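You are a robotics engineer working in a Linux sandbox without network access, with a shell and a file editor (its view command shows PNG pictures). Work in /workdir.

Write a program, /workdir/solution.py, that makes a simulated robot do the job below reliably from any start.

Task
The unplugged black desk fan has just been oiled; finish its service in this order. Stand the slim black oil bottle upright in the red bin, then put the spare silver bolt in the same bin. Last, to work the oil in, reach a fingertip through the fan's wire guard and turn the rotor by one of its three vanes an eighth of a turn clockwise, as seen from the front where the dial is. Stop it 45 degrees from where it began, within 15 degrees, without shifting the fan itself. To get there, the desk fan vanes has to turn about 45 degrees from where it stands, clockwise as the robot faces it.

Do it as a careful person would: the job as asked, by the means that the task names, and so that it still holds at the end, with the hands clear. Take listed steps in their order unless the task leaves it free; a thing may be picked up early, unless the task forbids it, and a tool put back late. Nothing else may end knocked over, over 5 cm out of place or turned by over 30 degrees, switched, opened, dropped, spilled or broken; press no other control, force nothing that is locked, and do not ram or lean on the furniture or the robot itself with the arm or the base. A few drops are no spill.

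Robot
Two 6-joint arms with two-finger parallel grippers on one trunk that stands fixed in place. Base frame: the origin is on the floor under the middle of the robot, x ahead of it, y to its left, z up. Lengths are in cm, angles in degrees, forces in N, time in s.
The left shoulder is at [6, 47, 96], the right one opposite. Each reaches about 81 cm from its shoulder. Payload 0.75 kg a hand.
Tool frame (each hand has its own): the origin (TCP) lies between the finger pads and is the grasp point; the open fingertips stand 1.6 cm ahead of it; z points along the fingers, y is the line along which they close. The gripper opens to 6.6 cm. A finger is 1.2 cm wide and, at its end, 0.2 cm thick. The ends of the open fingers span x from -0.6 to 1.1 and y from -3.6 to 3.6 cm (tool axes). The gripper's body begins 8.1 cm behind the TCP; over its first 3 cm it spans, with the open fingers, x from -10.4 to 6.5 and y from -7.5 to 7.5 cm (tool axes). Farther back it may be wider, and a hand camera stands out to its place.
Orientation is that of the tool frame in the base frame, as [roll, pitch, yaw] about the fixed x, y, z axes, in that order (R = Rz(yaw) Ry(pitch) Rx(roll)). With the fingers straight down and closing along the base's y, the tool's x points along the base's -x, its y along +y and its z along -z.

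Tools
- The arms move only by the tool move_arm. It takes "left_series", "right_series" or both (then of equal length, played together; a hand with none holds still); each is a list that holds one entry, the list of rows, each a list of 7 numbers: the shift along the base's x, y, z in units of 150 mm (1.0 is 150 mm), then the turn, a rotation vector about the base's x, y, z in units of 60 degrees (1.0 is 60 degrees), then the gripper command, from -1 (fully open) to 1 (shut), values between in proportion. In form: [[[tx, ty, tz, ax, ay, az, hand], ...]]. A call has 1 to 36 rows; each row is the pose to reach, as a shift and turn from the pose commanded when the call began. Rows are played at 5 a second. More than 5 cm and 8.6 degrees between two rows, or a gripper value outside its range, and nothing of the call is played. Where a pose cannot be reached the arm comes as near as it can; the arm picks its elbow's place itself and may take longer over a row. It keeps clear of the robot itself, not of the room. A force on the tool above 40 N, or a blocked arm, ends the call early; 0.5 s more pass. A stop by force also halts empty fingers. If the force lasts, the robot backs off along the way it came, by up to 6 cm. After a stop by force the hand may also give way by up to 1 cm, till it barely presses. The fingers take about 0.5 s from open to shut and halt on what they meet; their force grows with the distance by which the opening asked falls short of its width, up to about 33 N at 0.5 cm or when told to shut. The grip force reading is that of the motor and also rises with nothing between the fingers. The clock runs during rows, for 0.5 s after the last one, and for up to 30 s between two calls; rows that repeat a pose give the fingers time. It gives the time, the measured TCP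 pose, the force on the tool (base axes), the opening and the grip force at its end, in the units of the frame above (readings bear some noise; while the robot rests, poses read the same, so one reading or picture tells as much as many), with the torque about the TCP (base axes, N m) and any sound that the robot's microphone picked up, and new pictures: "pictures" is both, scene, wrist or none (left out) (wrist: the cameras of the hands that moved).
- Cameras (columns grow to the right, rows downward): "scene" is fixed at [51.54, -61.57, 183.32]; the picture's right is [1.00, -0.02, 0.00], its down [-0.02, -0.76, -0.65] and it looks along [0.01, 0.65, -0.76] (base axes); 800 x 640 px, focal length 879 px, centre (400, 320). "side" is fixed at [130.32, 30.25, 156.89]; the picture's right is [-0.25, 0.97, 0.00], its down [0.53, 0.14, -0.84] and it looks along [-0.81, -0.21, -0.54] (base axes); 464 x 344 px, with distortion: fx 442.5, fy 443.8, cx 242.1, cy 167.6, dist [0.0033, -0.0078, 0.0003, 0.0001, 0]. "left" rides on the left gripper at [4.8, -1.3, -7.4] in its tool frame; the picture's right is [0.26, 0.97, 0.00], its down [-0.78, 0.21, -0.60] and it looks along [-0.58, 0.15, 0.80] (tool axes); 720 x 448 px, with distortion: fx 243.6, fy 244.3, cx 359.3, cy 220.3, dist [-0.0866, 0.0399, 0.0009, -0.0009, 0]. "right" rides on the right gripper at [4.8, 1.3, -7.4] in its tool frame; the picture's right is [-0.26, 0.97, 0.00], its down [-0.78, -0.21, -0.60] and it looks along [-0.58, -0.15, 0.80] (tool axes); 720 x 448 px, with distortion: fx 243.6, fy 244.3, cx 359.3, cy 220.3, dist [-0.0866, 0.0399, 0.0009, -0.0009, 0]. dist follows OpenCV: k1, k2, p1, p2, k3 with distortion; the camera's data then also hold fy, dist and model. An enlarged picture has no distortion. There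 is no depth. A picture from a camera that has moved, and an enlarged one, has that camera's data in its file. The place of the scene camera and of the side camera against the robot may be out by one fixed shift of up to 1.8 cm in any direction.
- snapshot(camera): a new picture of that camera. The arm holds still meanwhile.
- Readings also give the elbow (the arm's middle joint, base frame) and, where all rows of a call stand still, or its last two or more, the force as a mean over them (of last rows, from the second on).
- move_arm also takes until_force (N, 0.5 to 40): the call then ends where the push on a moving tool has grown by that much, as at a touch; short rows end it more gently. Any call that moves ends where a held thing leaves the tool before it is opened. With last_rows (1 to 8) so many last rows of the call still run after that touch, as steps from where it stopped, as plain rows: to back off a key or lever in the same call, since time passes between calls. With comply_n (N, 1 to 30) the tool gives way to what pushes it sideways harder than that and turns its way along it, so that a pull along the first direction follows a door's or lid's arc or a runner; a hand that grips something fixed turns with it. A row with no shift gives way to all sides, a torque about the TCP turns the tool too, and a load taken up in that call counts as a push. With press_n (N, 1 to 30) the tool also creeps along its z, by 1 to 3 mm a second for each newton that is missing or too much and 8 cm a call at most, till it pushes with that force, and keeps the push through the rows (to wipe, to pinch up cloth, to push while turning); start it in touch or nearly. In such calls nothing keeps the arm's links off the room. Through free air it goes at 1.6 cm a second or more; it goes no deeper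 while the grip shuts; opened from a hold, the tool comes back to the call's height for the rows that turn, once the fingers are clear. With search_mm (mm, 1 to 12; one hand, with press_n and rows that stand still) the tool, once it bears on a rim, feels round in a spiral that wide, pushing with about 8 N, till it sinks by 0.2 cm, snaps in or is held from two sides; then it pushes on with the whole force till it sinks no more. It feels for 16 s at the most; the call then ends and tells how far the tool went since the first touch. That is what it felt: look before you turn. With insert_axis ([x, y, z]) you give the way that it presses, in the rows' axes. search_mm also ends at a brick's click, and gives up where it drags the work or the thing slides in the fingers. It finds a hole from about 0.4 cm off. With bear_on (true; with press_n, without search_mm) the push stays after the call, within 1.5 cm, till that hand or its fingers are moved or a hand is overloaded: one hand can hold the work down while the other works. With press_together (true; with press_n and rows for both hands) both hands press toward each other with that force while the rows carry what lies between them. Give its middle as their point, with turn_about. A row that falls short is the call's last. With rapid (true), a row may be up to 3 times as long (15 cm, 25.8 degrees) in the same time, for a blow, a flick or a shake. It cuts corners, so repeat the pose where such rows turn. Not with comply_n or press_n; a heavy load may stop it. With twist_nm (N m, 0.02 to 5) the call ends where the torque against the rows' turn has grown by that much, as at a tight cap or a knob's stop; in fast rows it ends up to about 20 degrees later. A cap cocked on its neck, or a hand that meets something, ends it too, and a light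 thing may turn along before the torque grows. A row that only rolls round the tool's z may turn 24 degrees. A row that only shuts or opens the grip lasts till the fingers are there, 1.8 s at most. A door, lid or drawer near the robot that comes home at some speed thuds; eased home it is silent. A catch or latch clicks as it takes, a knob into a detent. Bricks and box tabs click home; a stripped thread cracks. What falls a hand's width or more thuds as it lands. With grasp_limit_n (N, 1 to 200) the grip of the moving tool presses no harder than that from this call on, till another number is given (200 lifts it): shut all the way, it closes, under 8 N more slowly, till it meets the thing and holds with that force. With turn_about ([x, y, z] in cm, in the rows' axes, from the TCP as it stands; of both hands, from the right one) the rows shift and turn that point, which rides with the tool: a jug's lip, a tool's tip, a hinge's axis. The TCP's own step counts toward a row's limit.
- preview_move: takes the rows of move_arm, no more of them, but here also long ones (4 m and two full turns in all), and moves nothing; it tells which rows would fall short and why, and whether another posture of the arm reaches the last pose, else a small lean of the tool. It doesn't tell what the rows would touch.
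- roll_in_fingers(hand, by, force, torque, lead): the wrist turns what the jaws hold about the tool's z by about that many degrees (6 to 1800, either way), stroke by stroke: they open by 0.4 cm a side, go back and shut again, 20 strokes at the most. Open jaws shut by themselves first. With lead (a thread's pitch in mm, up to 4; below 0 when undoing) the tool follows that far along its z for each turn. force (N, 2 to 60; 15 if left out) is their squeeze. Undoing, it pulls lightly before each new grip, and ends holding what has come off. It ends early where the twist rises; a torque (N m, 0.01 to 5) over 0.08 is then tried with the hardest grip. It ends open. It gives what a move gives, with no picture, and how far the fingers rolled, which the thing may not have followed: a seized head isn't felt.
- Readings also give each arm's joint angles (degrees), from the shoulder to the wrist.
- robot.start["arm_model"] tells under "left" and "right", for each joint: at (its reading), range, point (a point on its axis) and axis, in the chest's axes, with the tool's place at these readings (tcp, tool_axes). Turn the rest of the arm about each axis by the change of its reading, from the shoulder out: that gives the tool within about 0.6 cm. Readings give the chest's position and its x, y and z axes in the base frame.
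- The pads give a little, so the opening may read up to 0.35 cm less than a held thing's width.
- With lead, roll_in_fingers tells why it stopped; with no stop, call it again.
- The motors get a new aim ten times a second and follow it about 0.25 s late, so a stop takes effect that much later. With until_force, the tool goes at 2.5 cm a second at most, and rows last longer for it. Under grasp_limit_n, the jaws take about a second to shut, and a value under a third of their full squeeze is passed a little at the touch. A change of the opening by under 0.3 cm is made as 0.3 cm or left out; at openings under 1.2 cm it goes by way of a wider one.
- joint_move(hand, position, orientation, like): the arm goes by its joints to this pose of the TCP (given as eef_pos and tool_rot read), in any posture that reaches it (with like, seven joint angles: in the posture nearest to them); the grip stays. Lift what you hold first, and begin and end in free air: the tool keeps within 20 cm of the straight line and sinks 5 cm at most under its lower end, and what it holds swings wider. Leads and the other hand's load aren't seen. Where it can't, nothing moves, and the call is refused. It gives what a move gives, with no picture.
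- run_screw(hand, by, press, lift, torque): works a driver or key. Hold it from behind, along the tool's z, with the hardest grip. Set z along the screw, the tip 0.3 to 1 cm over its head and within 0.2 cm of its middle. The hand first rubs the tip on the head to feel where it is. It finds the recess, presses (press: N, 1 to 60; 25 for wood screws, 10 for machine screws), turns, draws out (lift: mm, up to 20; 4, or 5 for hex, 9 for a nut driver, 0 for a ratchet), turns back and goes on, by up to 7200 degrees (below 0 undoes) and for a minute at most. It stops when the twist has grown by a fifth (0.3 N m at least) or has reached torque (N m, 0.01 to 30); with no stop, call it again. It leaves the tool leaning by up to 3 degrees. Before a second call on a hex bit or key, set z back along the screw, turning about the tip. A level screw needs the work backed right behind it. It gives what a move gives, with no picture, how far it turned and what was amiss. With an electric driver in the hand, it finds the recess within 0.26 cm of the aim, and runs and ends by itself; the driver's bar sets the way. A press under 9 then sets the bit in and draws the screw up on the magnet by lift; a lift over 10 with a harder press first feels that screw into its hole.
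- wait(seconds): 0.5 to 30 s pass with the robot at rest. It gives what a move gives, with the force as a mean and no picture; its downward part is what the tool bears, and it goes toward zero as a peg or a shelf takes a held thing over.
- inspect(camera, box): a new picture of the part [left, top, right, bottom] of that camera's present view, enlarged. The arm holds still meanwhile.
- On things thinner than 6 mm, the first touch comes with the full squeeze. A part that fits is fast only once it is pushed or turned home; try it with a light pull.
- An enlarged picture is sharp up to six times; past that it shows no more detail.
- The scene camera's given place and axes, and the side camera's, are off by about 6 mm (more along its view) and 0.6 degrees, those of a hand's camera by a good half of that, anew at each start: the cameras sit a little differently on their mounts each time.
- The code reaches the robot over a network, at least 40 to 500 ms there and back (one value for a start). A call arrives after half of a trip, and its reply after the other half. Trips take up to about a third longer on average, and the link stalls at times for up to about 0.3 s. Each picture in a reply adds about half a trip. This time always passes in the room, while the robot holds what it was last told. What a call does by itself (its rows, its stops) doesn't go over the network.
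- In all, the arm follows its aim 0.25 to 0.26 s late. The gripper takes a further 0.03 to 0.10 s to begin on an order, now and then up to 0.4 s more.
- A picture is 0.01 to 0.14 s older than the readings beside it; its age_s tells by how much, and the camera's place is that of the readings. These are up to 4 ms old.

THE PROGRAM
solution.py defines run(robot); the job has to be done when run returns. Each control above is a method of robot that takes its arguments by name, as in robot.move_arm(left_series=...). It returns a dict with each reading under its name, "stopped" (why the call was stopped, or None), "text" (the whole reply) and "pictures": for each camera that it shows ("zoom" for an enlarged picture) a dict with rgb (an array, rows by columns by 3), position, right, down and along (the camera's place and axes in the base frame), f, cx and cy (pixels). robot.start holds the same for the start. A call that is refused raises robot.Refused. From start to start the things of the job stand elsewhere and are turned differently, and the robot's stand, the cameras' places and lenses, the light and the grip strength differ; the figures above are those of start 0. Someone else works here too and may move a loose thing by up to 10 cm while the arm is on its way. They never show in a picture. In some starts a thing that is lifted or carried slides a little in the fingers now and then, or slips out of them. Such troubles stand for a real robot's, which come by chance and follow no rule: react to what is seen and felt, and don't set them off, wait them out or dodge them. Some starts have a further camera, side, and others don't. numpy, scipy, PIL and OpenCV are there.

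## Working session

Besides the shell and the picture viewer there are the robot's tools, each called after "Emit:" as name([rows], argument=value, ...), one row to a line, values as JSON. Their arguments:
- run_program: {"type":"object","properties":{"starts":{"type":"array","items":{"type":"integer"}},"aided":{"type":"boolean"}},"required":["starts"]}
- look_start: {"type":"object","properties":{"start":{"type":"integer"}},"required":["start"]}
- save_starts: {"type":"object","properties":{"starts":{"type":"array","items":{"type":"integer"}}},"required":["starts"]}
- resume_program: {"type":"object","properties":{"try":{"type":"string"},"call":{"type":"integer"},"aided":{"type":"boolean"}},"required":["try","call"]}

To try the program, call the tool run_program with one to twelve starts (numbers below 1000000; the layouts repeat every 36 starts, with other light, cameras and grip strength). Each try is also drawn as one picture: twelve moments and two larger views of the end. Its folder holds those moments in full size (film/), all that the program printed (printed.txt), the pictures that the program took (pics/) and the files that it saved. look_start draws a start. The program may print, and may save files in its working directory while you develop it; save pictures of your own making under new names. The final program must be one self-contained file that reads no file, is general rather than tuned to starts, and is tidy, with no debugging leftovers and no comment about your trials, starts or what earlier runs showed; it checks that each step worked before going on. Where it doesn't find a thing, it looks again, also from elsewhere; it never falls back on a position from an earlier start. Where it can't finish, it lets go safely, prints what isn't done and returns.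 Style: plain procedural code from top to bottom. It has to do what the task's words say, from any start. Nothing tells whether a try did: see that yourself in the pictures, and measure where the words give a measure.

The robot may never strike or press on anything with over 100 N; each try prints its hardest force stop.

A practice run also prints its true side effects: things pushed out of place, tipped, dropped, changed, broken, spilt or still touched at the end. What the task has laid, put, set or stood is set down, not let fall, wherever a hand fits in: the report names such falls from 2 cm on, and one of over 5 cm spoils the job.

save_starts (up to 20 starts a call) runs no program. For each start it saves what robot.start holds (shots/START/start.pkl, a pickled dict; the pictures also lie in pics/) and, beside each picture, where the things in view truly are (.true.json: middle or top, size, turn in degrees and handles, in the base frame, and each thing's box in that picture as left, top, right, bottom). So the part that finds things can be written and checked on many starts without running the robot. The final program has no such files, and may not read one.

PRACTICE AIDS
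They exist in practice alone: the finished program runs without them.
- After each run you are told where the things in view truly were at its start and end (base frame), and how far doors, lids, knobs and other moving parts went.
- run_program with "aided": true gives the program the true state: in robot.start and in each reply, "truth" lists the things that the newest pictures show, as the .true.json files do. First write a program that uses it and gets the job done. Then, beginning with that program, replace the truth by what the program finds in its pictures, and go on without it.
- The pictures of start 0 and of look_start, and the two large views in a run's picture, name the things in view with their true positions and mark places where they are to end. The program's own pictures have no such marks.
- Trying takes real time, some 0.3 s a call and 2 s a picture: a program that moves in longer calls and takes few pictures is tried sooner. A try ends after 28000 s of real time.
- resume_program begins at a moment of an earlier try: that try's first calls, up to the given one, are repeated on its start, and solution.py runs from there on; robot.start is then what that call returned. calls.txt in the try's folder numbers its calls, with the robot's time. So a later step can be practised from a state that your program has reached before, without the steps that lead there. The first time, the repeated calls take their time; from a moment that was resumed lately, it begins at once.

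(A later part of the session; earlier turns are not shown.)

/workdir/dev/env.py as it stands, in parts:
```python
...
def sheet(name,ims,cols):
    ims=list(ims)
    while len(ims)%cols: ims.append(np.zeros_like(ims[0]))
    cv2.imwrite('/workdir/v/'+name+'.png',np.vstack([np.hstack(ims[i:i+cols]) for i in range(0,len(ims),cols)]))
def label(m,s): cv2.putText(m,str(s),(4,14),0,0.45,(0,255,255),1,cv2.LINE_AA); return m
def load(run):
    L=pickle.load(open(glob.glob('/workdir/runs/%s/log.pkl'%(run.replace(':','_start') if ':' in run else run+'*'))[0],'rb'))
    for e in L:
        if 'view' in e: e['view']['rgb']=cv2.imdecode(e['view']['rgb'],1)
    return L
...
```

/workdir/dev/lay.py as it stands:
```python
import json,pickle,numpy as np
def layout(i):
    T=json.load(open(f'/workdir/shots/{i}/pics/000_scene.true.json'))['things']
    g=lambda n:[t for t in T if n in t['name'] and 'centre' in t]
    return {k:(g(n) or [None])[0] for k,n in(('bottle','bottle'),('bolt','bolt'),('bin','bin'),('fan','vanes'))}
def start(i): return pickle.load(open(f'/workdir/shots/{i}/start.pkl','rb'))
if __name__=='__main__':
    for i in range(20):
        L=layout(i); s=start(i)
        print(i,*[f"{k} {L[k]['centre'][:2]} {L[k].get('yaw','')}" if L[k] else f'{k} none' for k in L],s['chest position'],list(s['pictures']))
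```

Emit:
run_program(starts=[3024,3061,3099,3136,3174,3211,3249,3286,3323,3361,3398,3436])

```text
start 3024: the program ran to its end; ended at 644 s after 233 calls; force stops 0; side effects: none; picture: runs/041_start3024/film.png
truly, at the start (base frame, cm): sealed contact oil bottle middle [61.9, 5.4, 91.5], turned 70.0 degrees; rework bin top [66.0, 20.6, 85.3], turned -60.0 degrees; bolt middle [55.5, -8.7, 85.9], turned -67.0 degrees; rework bin middle [66.0, 20.6, 88.0], turned -60.0 degrees; desk fan vanes middle [69.3, -15.0, 111.5], turned to -0.0 degrees (shut 0.0, open 180.0)
truly, at the end (base frame, cm): sealed contact oil bottle middle [71.2, 21.3, 91.8], turned 92.0 degrees; rework bin top [65.5, 20.2, 85.3], turned -60.0 degrees; bolt middle [65.5, 19.0, 86.2], turned -58.0 degrees; rework bin middle [65.5, 20.2, 88.0], turned -60.0 degrees; desk fan vanes middle [69.3, -15.0, 111.5], turned to 46.8 degrees (shut 0.0, open 180.0); desk fan speed dial middle [66.5, -15.0, 89.7], turned to 0.0 degrees (shut 0.0, open 120.0); desk fan middle [73.5, -15.0, 104.9], turned -90.0 degrees
truly, parts that move: desk fan vanes turns from 0 (shut) to 180 (open) degrees: -0 at the start, -0 to 46.8 on the way, 46.8 at the end; desk fan speed dial turns from 0 (shut) to 120 (open) degrees: 0 at the start, 0 to 0 on the way, 0 at the end; programming jig power switch turns from -7 (shut) to 7 (open) degrees: -7 at the start, -7 to -7 on the way, -7 at the end; programming jig flash key slides from 0 (shut) to 3 (open) mm: -0 at the start, -0 to -0 on the way, -0 at the end; programming jig test key slides from 0 (shut) to 3 (open) mm: -0 at the start, -0 to -0 on the way, -0 at the end; insulation tester power switch turns from -7 (shut)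 to 7 (open) degrees: -7 at the start, -7 to -7 on the way, -7 at the end; programming jig clamp turns from 0 (shut) to 80 (open) degrees: -0 at the start, -0 to -0 on the way, -0 at the end; insulation tester hood turns from 0 (shut) to 80 (open) degrees: -0 at the start, -0 to -0 on the way, -0 at the end
Done: bottle and bolt are in the bin, and the rotor has turned by 46 degrees.

start 3061: the program ran to its end; ended at 853 s after 327 calls; force stops 0; side effects: none; picture: runs/041_start3061/film.png
truly, at the start (base frame, cm): sealed contact oil bottle middle [50.1, -9.5, 91.5], turned 113.0 degrees; rework bin top [55.3, 12.7, 85.3], turned 121.0 degrees; bolt middle [52.4, -19.7, 85.9], turned 49.0 degrees; rework bin middle [55.3, 12.7, 88.0], turned 121.0 degrees; desk fan vanes middle [69.3, -20.0, 111.5], turned to -0.0 degrees (shut 0.0, open 180.0)
truly, at the end (base frame, cm): sealed contact oil bottle middle [61.6, 13.1, 91.8], turned 145.0 degrees; rework bin top [55.3, 12.7, 85.3], turned 121.0 degrees; bolt middle [56.3, 12.4, 86.1], turned -54.0 degrees; rework bin middle [55.3, 12.7, 88.0], turned 121.0 degrees; desk fan vanes middle [69.5, -20.1, 111.5], turned to 41.0 degrees (shut 0.0, open 180.0); desk fan speed dial middle [66.6, -20.2, 89.7], turned to 0.0 degrees (shut 0.0, open 120.0); desk fan middle [73.6, -20.1, 104.9], turned -89.0 degrees
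truly, parts that move: desk fan vanes turns from 0 (shut) to 180 (open) degrees: -0 at the start, -0 to 41 on the way, 41 at the end; desk fan speed dial turns from 0 (shut) to 120 (open) degrees: 0 at the start, 0 to 0 on the way, 0 at the end; programming jig power switch turns from -7 (shut) to 7 (open) degrees: -7 at the start, -7 to -7 on the way, -7 at the end; programming jig flash key slides from 0 (shut) to 3 (open) mm: -0 at the start, -0 to -0 on the way, -0 at the end; programming jig test key slides from 0 (shut) to 3 (open) mm: -0 at the start, -0 to -0 on the way, -0 at the end; insulation tester power switch turns from -7 (shut) to 7 (open) degrees: -7 at the start, -7 to -7 on the way, -7 at the end; programming jig clamp turns from 0 (shut) to 80 (open) degrees: -0 at the start, -0 to -0 on the way, -0 at the end; insulation tester hood turns from 0 (shut) to 80 (open) degrees: -0 at the start, -0 to -0 on the way, -0 at the end
Done: bottle and bolt are in the bin, and the rotor has turned by 40 degrees.

start 3099: the program ran to its end; ended at 592 s after 102 calls; force stops 0; side effects: sealed contact oil bottle tipped; sealed contact oil bottle on the floor; sealed contact oil bottle was dropped, not set down; picture: runs/041_start3099/film.png
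truly, at the start (base frame, cm): sealed contact oil bottle middle [51.2, -13.0, 91.5], turned 49.0 degrees; rework bin top [56.9, 12.6, 85.3], turned 113.0 degrees; bolt middle [50.5, -21.2, 85.9], turned 73.0 degrees; rework bin middle [56.9, 12.6, 88.0], turned 113.0 degrees; desk fan vanes middle [69.3, -25.0, 111.5], turned to -0.0 degrees (shut 0.0, open 180.0)
truly, at the end (base frame, cm): sealed contact oil bottle middle [38.4, -76.8, 1.8], turned -75.0 degrees; rework bin top [56.9, 12.6, 85.3], turned 113.0 degrees; bolt middle [50.5, -21.2, 85.9], turned 73.0 degrees; rework bin middle [56.9, 12.6, 88.0], turned 113.0 degrees; desk fan vanes middle [69.3, -25.0, 111.5], turned to -0.0 degrees (shut 0.0, open 180.0); desk fan speed dial middle [66.5, -25.0, 89.7], turned to 0.0 degrees (shut 0.0, open 120.0); desk fan middle [73.5, -25.0, 104.9], turned -90.0 degrees
truly, parts that move: desk fan vanes turns from 0 (shut) to 180 (open) degrees: -0 at the start, -0 to -0 on the way, -0 at the end; desk fan speed dial turns from 0 (shut) to 120 (open) degrees: 0 at the start, 0 to 0 on the way, 0 at the end; programming jig power switch turns from -7 (shut) to 7 (open) degrees: -7 at the start, -7 to -7 on the way, -7 at the end; programming jig flash key slides from 0 (shut) to 3 (open) mm: -0 at the start, -0 to -0 on the way, -0 at the end; programming jig test key slides from 0 (shut) to 3 (open) mm: -0 at the start, -0 to -0 on the way, -0 at the end
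Not done: the bottle into the bin, the bolt into the bin, the rotor's turn; neither arm has room to bring the bottle to the bin.

start 3136: the program ran to its end; ended at 697 s after 273 calls; force stops 0; side effects: none; picture: runs/041_start3136/film.png
truly, at the start (base frame, cm): sealed contact oil bottle middle [50.0, -13.6, 91.5], turned 174.0 degrees; rework bin top [60.6, 10.3, 85.3], turned 118.0 degrees; bolt middle [59.1, -12.5, 85.9], turned -87.0 degrees; rework bin middle [60.6, 10.3, 88.0], turned 118.0 degrees; desk fan vanes middle [69.3, -15.0, 111.5], turned to -0.0 degrees (shut 0.0, open 180.0)
truly, at the end (base frame, cm): sealed contact oil bottle middle [65.8, 11.1, 91.8], turned -131.0 degrees; rework bin top [60.6, 10.3, 85.3], turned 118.0 degrees; bolt middle [60.8, 8.0, 86.1], turned 124.0 degrees; rework bin middle [60.6, 10.3, 88.0], turned 118.0 degrees; desk fan vanes middle [69.4, -15.1, 111.5], turned to 42.0 degrees (shut 0.0, open 180.0); desk fan speed dial middle [66.5, -15.1, 89.7], turned to 0.0 degrees (shut 0.0, open 120.0); desk fan middle [73.5, -15.0, 104.9], turned -90.0 degrees
truly, parts that move: desk fan vanes turns from 0 (shut) to 180 (open) degrees: -0 at the start, -0 to 42 on the way, 42 at the end; desk fan speed dial turns from 0 (shut) to 120 (open) degrees: 0 at the start, 0 to 0 on the way, 0 at the end; insulation tester power switch turns from -7 (shut) to 7 (open) degrees: -7 at the start, -7 to -7 on the way, -7 at the end; programming jig flash key slides from 0 (shut) to 3 (open) mm: -0 at the start, -0 to -0 on the way, -0 at the end; programming jig power switch turns from -7 (shut) to 7 (open) degrees: -7 at the start, -7 to -7 on the way, -7 at the end; programming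 jig test key slides from 0 (shut) to 3 (open) mm: -0 at the start, -0 to -0 on the way, -0 at the end; programming jig clamp turns from 0 (shut) to 80 (open) degrees: -0 at the start, -0 to -0 on the way, -0 at the end; insulation tester hood turns from 0 (shut) to 80 (open) degrees: -0 at the start, -0 to -0 on the way, -0 at the end
Done: bottle and bolt are in the bin, and the rotor has turned by 42 degrees.

start 3174: the program ran to its end; ended at 705 s after 272 calls; force stops 0; side effects: none; picture: runs/041_start3174/film.png
truly, at the start (base frame, cm): sealed contact oil bottle middle [58.5, -15.5, 91.5], turned 109.0 degrees; rework bin top [59.6, 15.6, 85.3], turned 149.0 degrees; bolt middle [56.7, -20.5, 85.9], turned -168.0 degrees; rework bin middle [59.6, 15.6, 88.0], turned 149.0 degrees; desk fan vanes middle [69.3, -20.0, 111.5], turned to -0.0 degrees (shut 0.0, open 180.0)
truly, at the end (base frame, cm): sealed contact oil bottle middle [59.8, 9.4, 91.8], turned 157.0 degrees; rework bin top [59.5, 15.5, 85.3], turned 150.0 degrees; bolt middle [62.9, 18.3, 86.2], turned 151.0 degrees; rework bin middle [59.5, 15.5, 88.0], turned 150.0 degrees; desk fan vanes middle [69.4, -20.1, 111.5], turned to 44.9 degrees (shut 0.0, open 180.0); desk fan speed dial middle [66.5, -20.1, 89.7], turned to 0.0 degrees (shut 0.0, open 120.0); desk fan middle [73.5, -20.0, 104.9], turned -90.0 degrees
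truly, parts that move: desk fan vanes turns from 0 (shut) to 180 (open) degrees: -0 at the start, -0 to 44.9 on the way, 44.9 at the end; desk fan speed dial turns from 0 (shut) to 120 (open) degrees: 0 at the start, 0 to 0 on the way, 0 at the end; insulation tester power switch turns from -7 (shut) to 7 (open) degrees: -7 at the start, -7 to -7 on the way, -7 at the end; programming jig power switch turns from -7 (shut) to 7 (open) degrees: -7 at the start, -7 to -7 on the way, -7 at the end; programming jig flash key slides from 0 (shut) to 3 (open) mm: -0 at the start, -0 to -0 on the way, -0 at the end; programming jig test key slides from 0 (shut) to 3 (open) mm: -0 at the start, -0 to -0 on the way, -0 at the end; programming jig clamp turns from 0 (shut) to 80 (open) degrees: -0 at the start, -0 to -0 on the way, -0 at the end; insulation tester voltage dial turns from -70 (shut) to 70 (open) degrees: -70 at the start, -70 to -70 on the way, -70 at the end
Done: bottle and bolt are in the bin, and the rotor has turned by 44 degrees.

start 3211: the program ran to its end; ended at 775 s after 246 calls; force stops 0; side effects: none; picture: runs/041_start3211/film.png
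truly, at the start (base frame, cm): sealed contact oil bottle middle [51.5, -14.6, 91.5], turned -51.0 degrees; rework bin top [55.4, 8.0, 85.3], turned -46.0 degrees; bolt middle [56.4, -25.4, 85.9], turned -31.0 degrees; rework bin middle [55.4, 8.0, 88.0], turned -46.0 degrees; desk fan vanes middle [69.3, -20.0, 111.5], turned to -0.0 degrees (shut 0.0, open 180.0)
truly, at the end (base frame, cm): sealed contact oil bottle middle [54.3, 1.2, 91.8], turned -12.0 degrees; rework bin top [55.7, 7.2, 85.3], turned -43.0 degrees; bolt middle [60.5, 10.6, 86.1], turned -43.0 degrees; rework bin middle [55.7, 7.2, 88.0], turned -43.0 degrees; desk fan vanes middle [69.4, -20.1, 111.5], turned to 42.3 degrees (shut 0.0, open 180.0); desk fan speed dial middle [66.5, -20.1, 89.7], turned to 0.0 degrees (shut 0.0, open 120.0); desk fan middle [73.5, -20.0, 104.9], turned -90.0 degrees
truly, parts that move: desk fan vanes turns from 0 (shut) to 180 (open) degrees: -0 at the start, -0 to 42.3 on the way, 42.3 at the end; desk fan speed dial turns from 0 (shut) to 120 (open) degrees: 0 at the start, 0 to 0 on the way, 0 at the end; insulation tester power switch turns from -7 (shut) to 7 (open) degrees: -7 at the start, -7 to -7 on the way, -7 at the end; programming jig power switch turns from -7 (shut) to 7 (open) degrees: -7 at the start, -7 to -7 on the way, -7 at the end; programming jig flash key slides from 0 (shut) to 3 (open) mm: -0 at the start, -0 to -0 on the way, -0 at the end; programming jig test key slides from 0 (shut) to 3 (open) mm: -0 at the start, -0 to -0 on the way, -0 at the end; programming jig clamp turns from 0 (shut) to 80 (open) degrees: -0 at the start, -0 to -0 on the way, -0 at the end; insulation tester hood turns from 0 (shut) to 80 (open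) degrees: -0 at the start, -0 to -0 on the way, -0 at the end
Done: bottle and bolt are in the bin, and the rotor has turned by 42 degrees.

start 3249: the program ran to its end; ended at 815 s after 302 calls; force stops 0; side effects: none; picture: runs/041_start3249/film.png
truly, at the start (base frame, cm): sealed contact oil bottle middle [51.5, -17.2, 91.5], turned 123.0 degrees; rework bin top [55.9, 16.0, 85.3], turned -34.0 degrees; bolt middle [58.3, -15.7, 85.9], turned 97.0 degrees; rework bin middle [55.9, 16.0, 88.0], turned -34.0 degrees; desk fan vanes middle [69.3, -20.0, 111.5], turned to -0.0 degrees (shut 0.0, open 180.0)
truly, at the end (base frame, cm): sealed contact oil bottle middle [56.5, 21.6, 91.8], turned 154.0 degrees; rework bin top [56.0, 15.9, 85.3], turned -33.0 degrees; bolt middle [56.0, 11.8, 86.2], turned -163.0 degrees; rework bin middle [56.0, 15.9, 88.0], turned -33.0 degrees; desk fan vanes middle [69.4, -20.1, 111.5], turned to 39.3 degrees (shut 0.0, open 180.0); desk fan speed dial middle [66.6, -20.2, 89.7], turned to 0.0 degrees (shut 0.0, open 120.0); desk fan middle [73.6, -20.1, 104.9], turned -89.0 degrees
truly, parts that move: desk fan vanes turns from 0 (shut) to 180 (open) degrees: -0 at the start, -0 to 39.3 on the way, 39.3 at the end; desk fan speed dial turns from 0 (shut) to 120 (open) degrees: 0 at the start, 0 to 0 on the way, 0 at the end; insulation tester power switch turns from -7 (shut) to 7 (open) degrees: -7 at the start, -7 to -7 on the way, -7 at the end; programming jig flash key slides from 0 (shut) to 3 (open) mm: -0 at the start, -0 to -0 on the way, -0 at the end; programming jig test key slides from 0 (shut) to 3 (open) mm: -0 at the start, -0 to -0 on the way, -0 at the end; programming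 jig power switch turns from -7 (shut) to 7 (open) degrees: -7 at the start, -7 to -7 on the way, -7 at the end; programming jig clamp turns from 0 (shut) to 80 (open) degrees: -0 at the start, -0 to -0 on the way, -0 at the end; insulation tester hood turns from 0 (shut) to 80 (open) degrees: -0 at the start, -0 to -0 on the way, -0 at the end
Done: bottle and bolt are in the bin, and the rotor has turned by 39 degrees.

start 3286: the program ran to its end; ended at 696 s after 269 calls; force stops 0; side effects: none; picture: runs/041_start3286/film.png
truly, at the start (base frame, cm): sealed contact oil bottle middle [57.6, -8.1, 91.5], turned 4.0 degrees; bolt middle [55.8, -28.1, 85.9], turned 89.0 degrees; rework bin middle [65.7, 13.1, 88.0], turned 101.0 degrees; desk fan vanes middle [69.3, -20.0, 111.5], turned to -0.0 degrees (shut 0.0, open 180.0)
truly, at the end (base frame, cm): sealed contact oil bottle middle [69.7, 16.2, 91.8], turned 52.0 degrees; rework bin top [65.7, 13.1, 85.3], turned 101.0 degrees; bolt middle [65.5, 10.7, 85.9], turned 28.0 degrees; rework bin middle [65.7, 13.1, 88.0], turned 101.0 degrees; desk fan vanes middle [69.4, -20.1, 111.5], turned to 41.8 degrees (shut 0.0, open 180.0); desk fan speed dial middle [66.6, -20.2, 89.7], turned to 0.0 degrees (shut 0.0, open 120.0); desk fan middle [73.6, -20.1, 104.9], turned -89.0 degrees
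truly, parts that move: desk fan vanes turns from 0 (shut) to 180 (open) degrees: -0 at the start, -0 to 41.8 on the way, 41.8 at the end; desk fan speed dial turns from 0 (shut) to 120 (open) degrees: 0 at the start, 0 to 0 on the way, 0 at the end; programming jig power switch turns from -7 (shut) to 7 (open) degrees: -7 at the start, -7 to -7 on the way, -7 at the end; programming jig flash key slides from 0 (shut) to 3 (open) mm: -0 at the start, -0 to -0 on the way, -0 at the end; programming jig test key slides from 0 (shut) to 3 (open) mm: -0 at the start, -0 to -0 on the way, -0 at the end; insulation tester power switch turns from -7 (shut) to 7 (open) degrees: -7 at the start, -7 to -7 on the way, -7 at the end; programming jig clamp turns from 0 (shut) to 80 (open) degrees: -0 at the start, -0 to -0 on the way, -0 at the end; insulation tester hood turns from 0 (shut) to 80 (open) degrees: -0 at the start, -0 to -0 on the way, -0 at the end
Done: bottle and bolt are in the bin, and the rotor has turned by 42 degrees.

start 3323: the program ran to its end; ended at 535 s after 76 calls; force stops 0; side effects: sealed contact oil bottle tipped; sealed contact oil bottle on the floor; picture: runs/041_start3323/film.png
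truly, at the start (base frame, cm): sealed contact oil bottle middle [51.4, -12.2, 91.5], turned -6.0 degrees; bolt middle [57.6, -8.5, 85.9], turned -90.0 degrees; rework bin middle [65.9, 18.8, 88.0], turned 172.0 degrees; desk fan vanes middle [69.3, -15.0, 111.5], turned to -0.0 degrees (shut 0.0, open 180.0)
truly, at the end (base frame, cm): rework bin top [65.9, 18.8, 85.3], turned 172.0 degrees; bolt middle [57.6, -8.5, 85.9], turned -90.0 degrees; rework bin middle [65.9, 18.8, 88.0], turned 172.0 degrees; desk fan vanes middle [69.3, -15.0, 111.5], turned to -0.0 degrees (shut 0.0, open 180.0); desk fan speed dial middle [66.5, -15.0, 89.7], turned to 0.0 degrees (shut 0.0, open 120.0); desk fan middle [73.5, -15.0, 104.9], turned -90.0 degrees
truly, parts that move: desk fan vanes turns from 0 (shut) to 180 (open) degrees: -0 at the start, -0 to -0 on the way, -0 at the end; desk fan speed dial turns from 0 (shut) to 120 (open) degrees: 0 at the start, 0 to 0 on the way, 0 at the end; insulation tester power switch turns from -7 (shut) to 7 (open) degrees: -7 at the start, -7 to -7 on the way, -7 at the end; programming jig power switch turns from -7 (shut) to 7 (open) degrees: -7 at the start, -7 to -7 on the way, -7 at the end; programming jig flash key slides from 0 (shut) to 3 (open) mm: -0 at the start, -0 to -0 on the way, -0 at the end; programming jig test key slides from 0 (shut) to 3 (open) mm: -0 at the start, -0 to -0 on the way, -0 at the end
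Not done: the bottle into the bin, the bolt into the bin, the rotor's turn; neither arm has room to bring the bottle to the bin.

start 3361: the program ran to its end; ended at 510 s after 193 calls; force stops 0; side effects: none; picture: runs/041_start3361/film.png
truly, at the start (base frame, cm): sealed contact oil bottle middle [51.5, -7.0, 91.5], turned 177.0 degrees; rework bin top [61.1, 4.6, 85.3], turned -78.0 degrees; bolt middle [56.2, -14.5, 85.9], turned -83.0 degrees; rework bin middle [61.1, 4.6, 88.0], turned -78.0 degrees; desk fan vanes middle [69.3, -20.0, 111.5], turned to -0.0 degrees (shut 0.0, open 180.0)
truly, at the end (base frame, cm): sealed contact oil bottle middle [56.9, 5.3, 91.8], turned 171.0 degrees; rework bin top [61.3, 4.3, 85.3], turned -77.0 degrees; bolt middle [58.5, 2.4, 86.2], turned 36.0 degrees; rework bin middle [61.3, 4.3, 88.0], turned -77.0 degrees; desk fan vanes middle [69.3, -20.0, 111.5], turned to 43.1 degrees (shut 0.0, open 180.0); desk fan speed dial middle [66.5, -20.0, 89.7], turned to 0.0 degrees (shut 0.0, open 120.0); desk fan middle [73.5, -20.0, 104.9], turned -90.0 degrees
truly, parts that move: desk fan vanes turns from 0 (shut) to 180 (open) degrees: -0 at the start, -0 to 43.1 on the way, 43.1 at the end; desk fan speed dial turns from 0 (shut) to 120 (open) degrees: 0 at the start, 0 to 0 on the way, 0 at the end; programming jig power switch turns from -7 (shut) to 7 (open) degrees: -7 at the start, -7 to -7 on the way, -7 at the end; programming jig flash key slides from 0 (shut) to 3 (open) mm: -0 at the start, -0 to -0 on the way, -0 at the end; programming jig test key slides from 0 (shut) to 3 (open) mm: -0 at the start, -0 to -0 on the way, -0 at the end; programming jig clamp turns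 from 0 (shut) to 80 (open) degrees: -0 at the start, -0 to -0 on the way, -0 at the end; insulation tester power switch turns from -7 (shut) to 7 (open) degrees: -7 at the start, -7 to -7 on the way, -7 at the end; insulation tester hood turns from 0 (shut) to 80 (open) degrees: -0 at the start, -0 to -0 on the way, -0 at the end
Done: bottle and bolt are in the bin, and the rotor has turned by 42 degrees.

start 3398: the program ran to its end; ended at 596 s after 236 calls; force stops 0; side effects: none; picture: runs/041_start3398/film.png
truly, at the start (base frame, cm): sealed contact oil bottle middle [51.1, -1.6, 91.5], turned 160.0 degrees; rework bin top [66.0, 9.0, 85.3], turned -87.0 degrees; bolt middle [52.8, -14.4, 85.9], turned 82.0 degrees; rework bin middle [66.0, 9.0, 88.0], turned -87.0 degrees; desk fan vanes middle [69.3, -20.0, 111.5], turned to -0.0 degrees (shut 0.0, open 180.0)
truly, at the end (base frame, cm): sealed contact oil bottle middle [71.3, 12.1, 91.8], turned -167.0 degrees; rework bin top [65.7, 9.1, 85.3], turned -86.0 degrees; bolt middle [65.9, 7.5, 85.9], turned 29.0 degrees; rework bin middle [65.7, 9.1, 88.0], turned -86.0 degrees; desk fan vanes middle [69.4, -20.1, 111.5], turned to 42.5 degrees (shut 0.0, open 180.0); desk fan speed dial middle [66.5, -20.1, 89.7], turned to 0.0 degrees (shut 0.0, open 120.0); desk fan middle [73.6, -20.0, 104.9], turned -89.0 degrees
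truly, parts that move: desk fan vanes turns from 0 (shut) to 180 (open) degrees: -0 at the start, -0 to 42.5 on the way, 42.5 at the end; desk fan speed dial turns from 0 (shut) to 120 (open) degrees: 0 at the start, 0 to 0 on the way, 0 at the end; insulation tester power switch turns from -7 (shut) to 7 (open) degrees: -7 at the start, -7 to -7 on the way, -7 at the end; programming jig power switch turns from -7 (shut) to 7 (open) degrees: -7 at the start, -7 to -7 on the way, -7 at the end; programming jig flash key slides from 0 (shut) to 3 (open) mm: -0 at the start, -0 to -0 on the way, -0 at the end; programming jig clamp turns from 0 (shut) to 80 (open) degrees: -0 at the start, -0 to -0 on the way, -0 at the end; programming jig test key slides from 0 (shut) to 3 (open) mm: -0 at the start, -0 to -0 on the way, -0 at the end; insulation tester hood turns from 0 (shut) to 80 (open) degrees: -0 at the start, -0 to -0 on the way, -0 at the end
Done: bottle and bolt are in the bin, and the rotor has turned by 42 degrees.

start 3436: the program ran to its end; ended at 848 s after 316 calls; force stops 0; side effects: none; picture: runs/041_start3436/film.png
truly, at the start (base frame, cm): sealed contact oil bottle middle [50.8, -6.1, 91.5], turned 0.0 degrees; rework bin top [65.1, 16.6, 85.3], turned -29.0 degrees; bolt middle [56.6, -27.2, 85.9], turned -70.0 degrees; rework bin middle [65.1, 16.6, 88.0], turned -29.0 degrees; desk fan vanes middle [69.3, -20.0, 111.5], turned to -0.0 degrees (shut 0.0, open 180.0)
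truly, at the end (base frame, cm): sealed contact oil bottle middle [68.3, 13.0, 91.8], turned 21.0 degrees; rework bin top [65.8, 16.1, 85.3], turned -27.0 degrees; bolt middle [70.5, 19.9, 86.2], turned 157.0 degrees; rework bin middle [65.8, 16.1, 88.0], turned -27.0 degrees; desk fan vanes middle [69.4, -20.1, 111.5], turned to 43.8 degrees (shut 0.0, open 180.0); desk fan speed dial middle [66.5, -20.1, 89.7], turned to 0.0 degrees (shut 0.0, open 120.0); desk fan middle [73.5, -20.0, 104.9], turned -90.0 degrees
truly, parts that move: desk fan vanes turns from 0 (shut) to 180 (open) degrees: -0 at the start, -0 to 43.8 on the way, 43.8 at the end; desk fan speed dial turns from 0 (shut) to 120 (open) degrees: 0 at the start, 0 to 0 on the way, 0 at the end; insulation tester power switch turns from -7 (shut) to 7 (open) degrees: -7 at the start, -7 to -7 on the way, -7 at the end; programming jig power switch turns from -7 (shut) to 7 (open) degrees: -7 at the start, -7 to -7 on the way, -7 at the end; programming jig flash key slides from 0 (shut) to 3 (open) mm: -0 at the start, -0 to -0 on the way, -0 at the end; programming jig test key slides from 0 (shut) to 3 (open) mm: -0 at the start, -0 to -0 on the way, -0 at the end; programming jig clamp turns from 0 (shut) to 80 (open) degrees: -0 at the start, -0 to -0 on the way, -0 at the end; insulation tester hood turns from 0 (shut) to 80 (open) degrees: -0 at the start, -0 to -0 on the way, -0 at the end
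Done: bottle and bolt are in the bin, and the rotor has turned by 43 degrees.
```

View /workdir/runs/041_start3099/film.png

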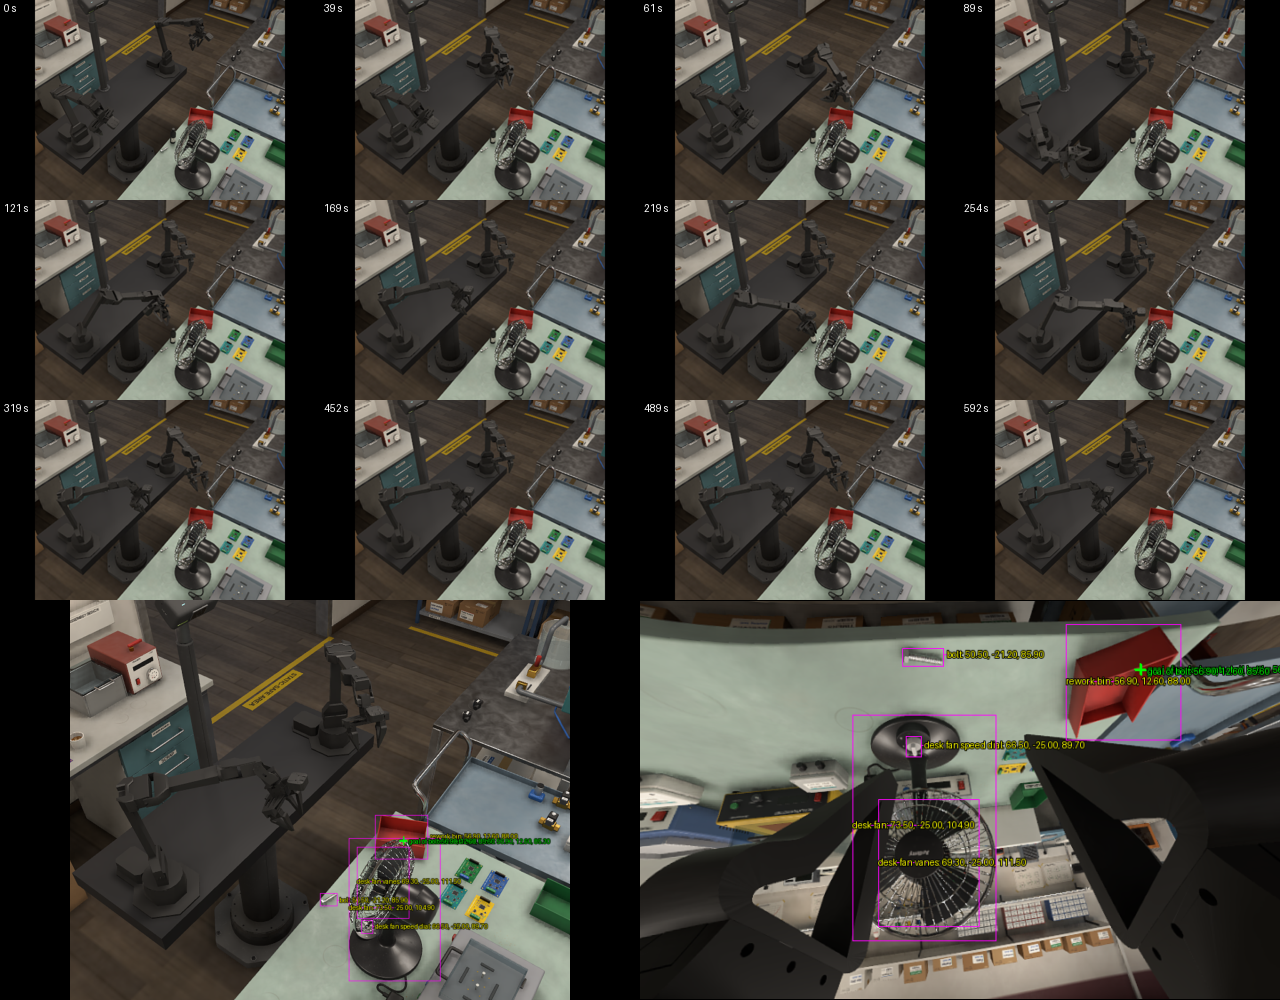

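```bash
cd /workdir; for s in 3099 3323; do echo == $s; ls runs/041_start$s runs/041_start$s/pics | tr '\n' ' '; echo; cut -c1-150 runs/041_start$s/calls.txt | sed -n 25,85p; done
```

```text
== 3099
runs/041_start3099: calls.txt film film.png pics printed.txt solution.py  runs/041_start3099/pics: 000_left.json 000_left.png 000_right.json 000_right.png 000_scene.json 000_scene.png 000_side.json 000_side.png 003_left.json 003_left.png 006_left.json 006_left.png 010_left.json 010_left.png 013_left.json 013_left.png 016_left.json 016_left.png 021_right.json 021_right.png 024_right.json 024_right.png 027_right.json 027_right.png 031_right.json 031_right.png 034_right.json 034_right.png 040_left.json 040_left.png 041_right.json 041_right.png 042_scene.json 042_scene.png 043_side.json 043_side.png 046_right.json 046_right.png 048_right.json 048_right.png 052_right.json 052_right.png 055_right.json 055_right.png 058_right.json 058_right.png 064_right.json 064_right.png 093_left.json 093_left.png 094_right.json 094_right.png 095_scene.json 095_scene.png 096_side.json 096_side.png 100_left.json 100_left.png 101_right.json 101_right.png 105_left.json 105_left.png 106_right.json 106_right.png 110_left.json 110_left.png 112_right.json 112_right.png 113_scene.json 113_scene.png 114_side.json 114_side.png 118_left.json 118_left.png 119_right.json 119_right.png 123_left.json 123_left.png 124_right.json 124_right.png 
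25 135.8 s move_arm
26 168.8 s move_arm
27 169.6 s move_arm
28 170.5 s move_arm
29 170.6 s snapshot
30 170.8 s snapshot
31 206.2 s move_arm
32 207.0 s move_arm
33 209.3 s move_arm
34 210.1 s move_arm
35 212.4 s move_arm
36 213.8 s move_arm
37 215.4 s move_arm
38 216.2 s move_arm
39 219.0 s move_arm
40 219.8 s move_arm
41 222.0 s move_arm
42 223.6 s wait
43 224.4 s move_arm
44 240.9 s move_arm
45 243.1 s move_arm
46 245.3 s move_arm
47 246.9 s wait
48 247.7 s move_arm
49 249.2 s move_arm
50 250.0 s move_arm
51 250.9 s move_arm
52 251.7 s move_arm
53 252.5 s move_arm
54 253.3 s move_arm
55 254.1 s move_arm
56 254.9 s move_arm
57 255.7 s move_arm
58 256.7 s move_arm
59 257.4 s move_arm
60 258.3 s move_arm
61 259.1 s move_arm
62 259.9 s move_arm
63 260.9 s move_arm
64 261.8 s move_arm
65 262.6 s move_arm
66 263.4 s move_arm
67 264.2 s move_arm
68 265.0 s move_arm
69 265.8 s move_arm
70 267.4 s move_arm
71 269.2 s move_arm
72 271.0 s move_arm
73 280.2 s move_arm
74 281.6 s move_arm
75 282.4 s move_arm
76 283.2 s move_arm
77 283.4 s snapshot
78 283.6 s snapshot
79 319.0 s move_arm
80 328.2 s move_arm
81 329.0 s move_arm
82 329.8 s move_arm
83 365.9 s move_arm
84 375.6 s move_arm
85 376.4 s move_arm
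== 3323
runs/041_start3323: calls.txt film film.png pics printed.txt solution.py  runs/041_start3323/pics: 000_left.json 000_left.png 000_right.json 000_right.png 000_scene.json 000_scene.png 000_side.json 000_side.png 003_left.json 003_left.png 006_left.json 006_left.png 010_left.json 010_left.png 013_left.json 013_left.png 016_left.json 016_left.png 021_right.json 021_right.png 024_right.json 024_right.png 027_right.json 027_right.png 031_right.json 031_right.png 034_right.json 034_right.png 040_left.json 040_left.png 041_right.json 041_right.png 042_scene.json 042_scene.png 043_side.json 043_side.png 046_right.json 046_right.png 048_right.json 048_right.png 052_right.json 052_right.png 066_left.json 066_left.png 067_right.json 067_right.png 068_scene.json 068_scene.png 069_side.json 069_side.png 073_left.json 073_left.png 074_right.json 074_right.png 078_left.json 078_left.png 079_right.json 079_right.png 083_left.json 083_left.png 085_right.json 085_right.png 086_scene.json 086_scene.png 087_side.json 087_side.png 091_left.json 091_left.png 092_right.json 092_right.png 096_left.json 096_left.png 097_right.json 097_right.png 
25 137.0 s move_arm
26 162.1 s move_arm
27 163.0 s move_arm
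28 163.9 s move_arm
29 164.2 s snapshot
30 164.6 s snapshot
31 200.2 s move_arm
32 201.1 s move_arm
33 203.5 s move_arm
34 204.4 s move_arm
35 206.7 s move_arm
36 208.2 s move_arm
37 209.9 s move_arm
38 210.8 s move_arm
39 213.8 s move_arm
40 214.7 s move_arm
41 216.4 s wait
42 218.1 s move_arm
43 219.8 s wait
44 221.9 s move_arm
45 223.8 s move_arm
46 225.7 s move_arm
47 233.4 s move_arm
48 234.9 s move_arm
49 235.8 s move_arm
50 236.8 s move_arm
51 237.1 s snapshot
52 237.4 s snapshot
53 266.9 s move_arm
54 275.7 s move_arm
55 276.6 s move_arm
56 277.6 s move_arm
57 313.8 s move_arm
58 323.9 s move_arm
59 324.9 s move_arm
60 325.9 s move_arm
61 361.7 s move_arm
62 370.3 s move_arm
63 401.2 s move_arm
64 402.2 s move_arm
65 402.5 s snapshot
66 402.8 s snapshot
67 431.8 s move_arm
68 440.5 s move_arm
69 441.4 s move_arm
70 442.4 s move_arm
71 478.5 s move_arm
72 488.3 s move_arm
73 489.3 s move_arm
74 490.3 s move_arm
75 526.3 s move_arm
76 534.5 s move_arm
```

```bash
cd /workdir && cat > dev/y3.py <<'E'
exec(open('/workdir/dev/env.py').read())
run=sys.argv[1]; ims=[]
for n in sys.argv[2:]:
    f=glob.glob('/workdir/runs/%s/pics/%s_*.png'%(run,n))[0]
    m=cv2.imread(f); m=np.clip(255*(m/255.)**0.7,0,255).astype(np.uint8)
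    ims.append(label(cv2.resize(m,(640,398)),f.split('/')[-1]))
    j=json.load(open(f[:-4]+'.json')); print(n,{k:np.round(j[k],2).tolist() for k in j if k in('position','along','right')})
sheet('y3',ims,2)
E
python3 dev/y3.py 041_start3099 046 048 052 055 058 064; cp v/y3.png v/y3a.png; python3 dev/y3.py 041_start3323 046 048 052 067 068 069
```

```text
046 {'position': [32.41, -10.1, 102.15], 'right': [0.11, 0.99, 0.11], 'along': [0.99, -0.12, 0.05]}
048 {'position': [38.46, -9.56, 97.17], 'right': [0.1, 0.99, 0.1], 'along': [0.99, -0.11, 0.04]}
052 {'position': [43.12, -9.48, 93.07], 'right': [0.09, 0.99, 0.09], 'along': [1.0, -0.09, 0.03]}
055 {'position': [43.12, -9.53, 95.89], 'right': [0.11, 0.99, 0.09], 'along': [0.99, -0.11, 0.03]}
058 {'position': [43.09, -9.61, 98.85], 'right': [0.12, 0.99, 0.09], 'along': [0.99, -0.12, 0.02]}
064 {'position': [45.12, -15.08, 105.69], 'right': [-0.42, 0.91, -0.06], 'along': [0.81, 0.34, -0.48]}
046 {'position': [32.63, -11.72, 100.0], 'right': [0.19, 0.97, 0.12], 'along': [0.98, -0.19, -0.03]}
048 {'position': [39.48, -11.74, 95.25], 'right': [0.2, 0.97, 0.13], 'along': [0.98, -0.2, -0.03]}
052 {'position': [44.39, -11.65, 91.78], 'right': [0.19, 0.97, 0.14], 'along': [0.98, -0.19, -0.02]}
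067 {'position': [28.89, -21.24, 116.2], 'right': [-0.09, 0.99, 0.1], 'along': [0.92, 0.12, -0.36]}
068 {'position': [35.04, -112.79, 171.34], 'right': [0.99, -0.15, 0.0], 'along': [0.13, 0.86, -0.5]}
069 {'position': [25.65, -185.31, 224.73], 'right': [0.99, -0.13, 0.0], 'along': [0.11, 0.84, -0.53]}
```

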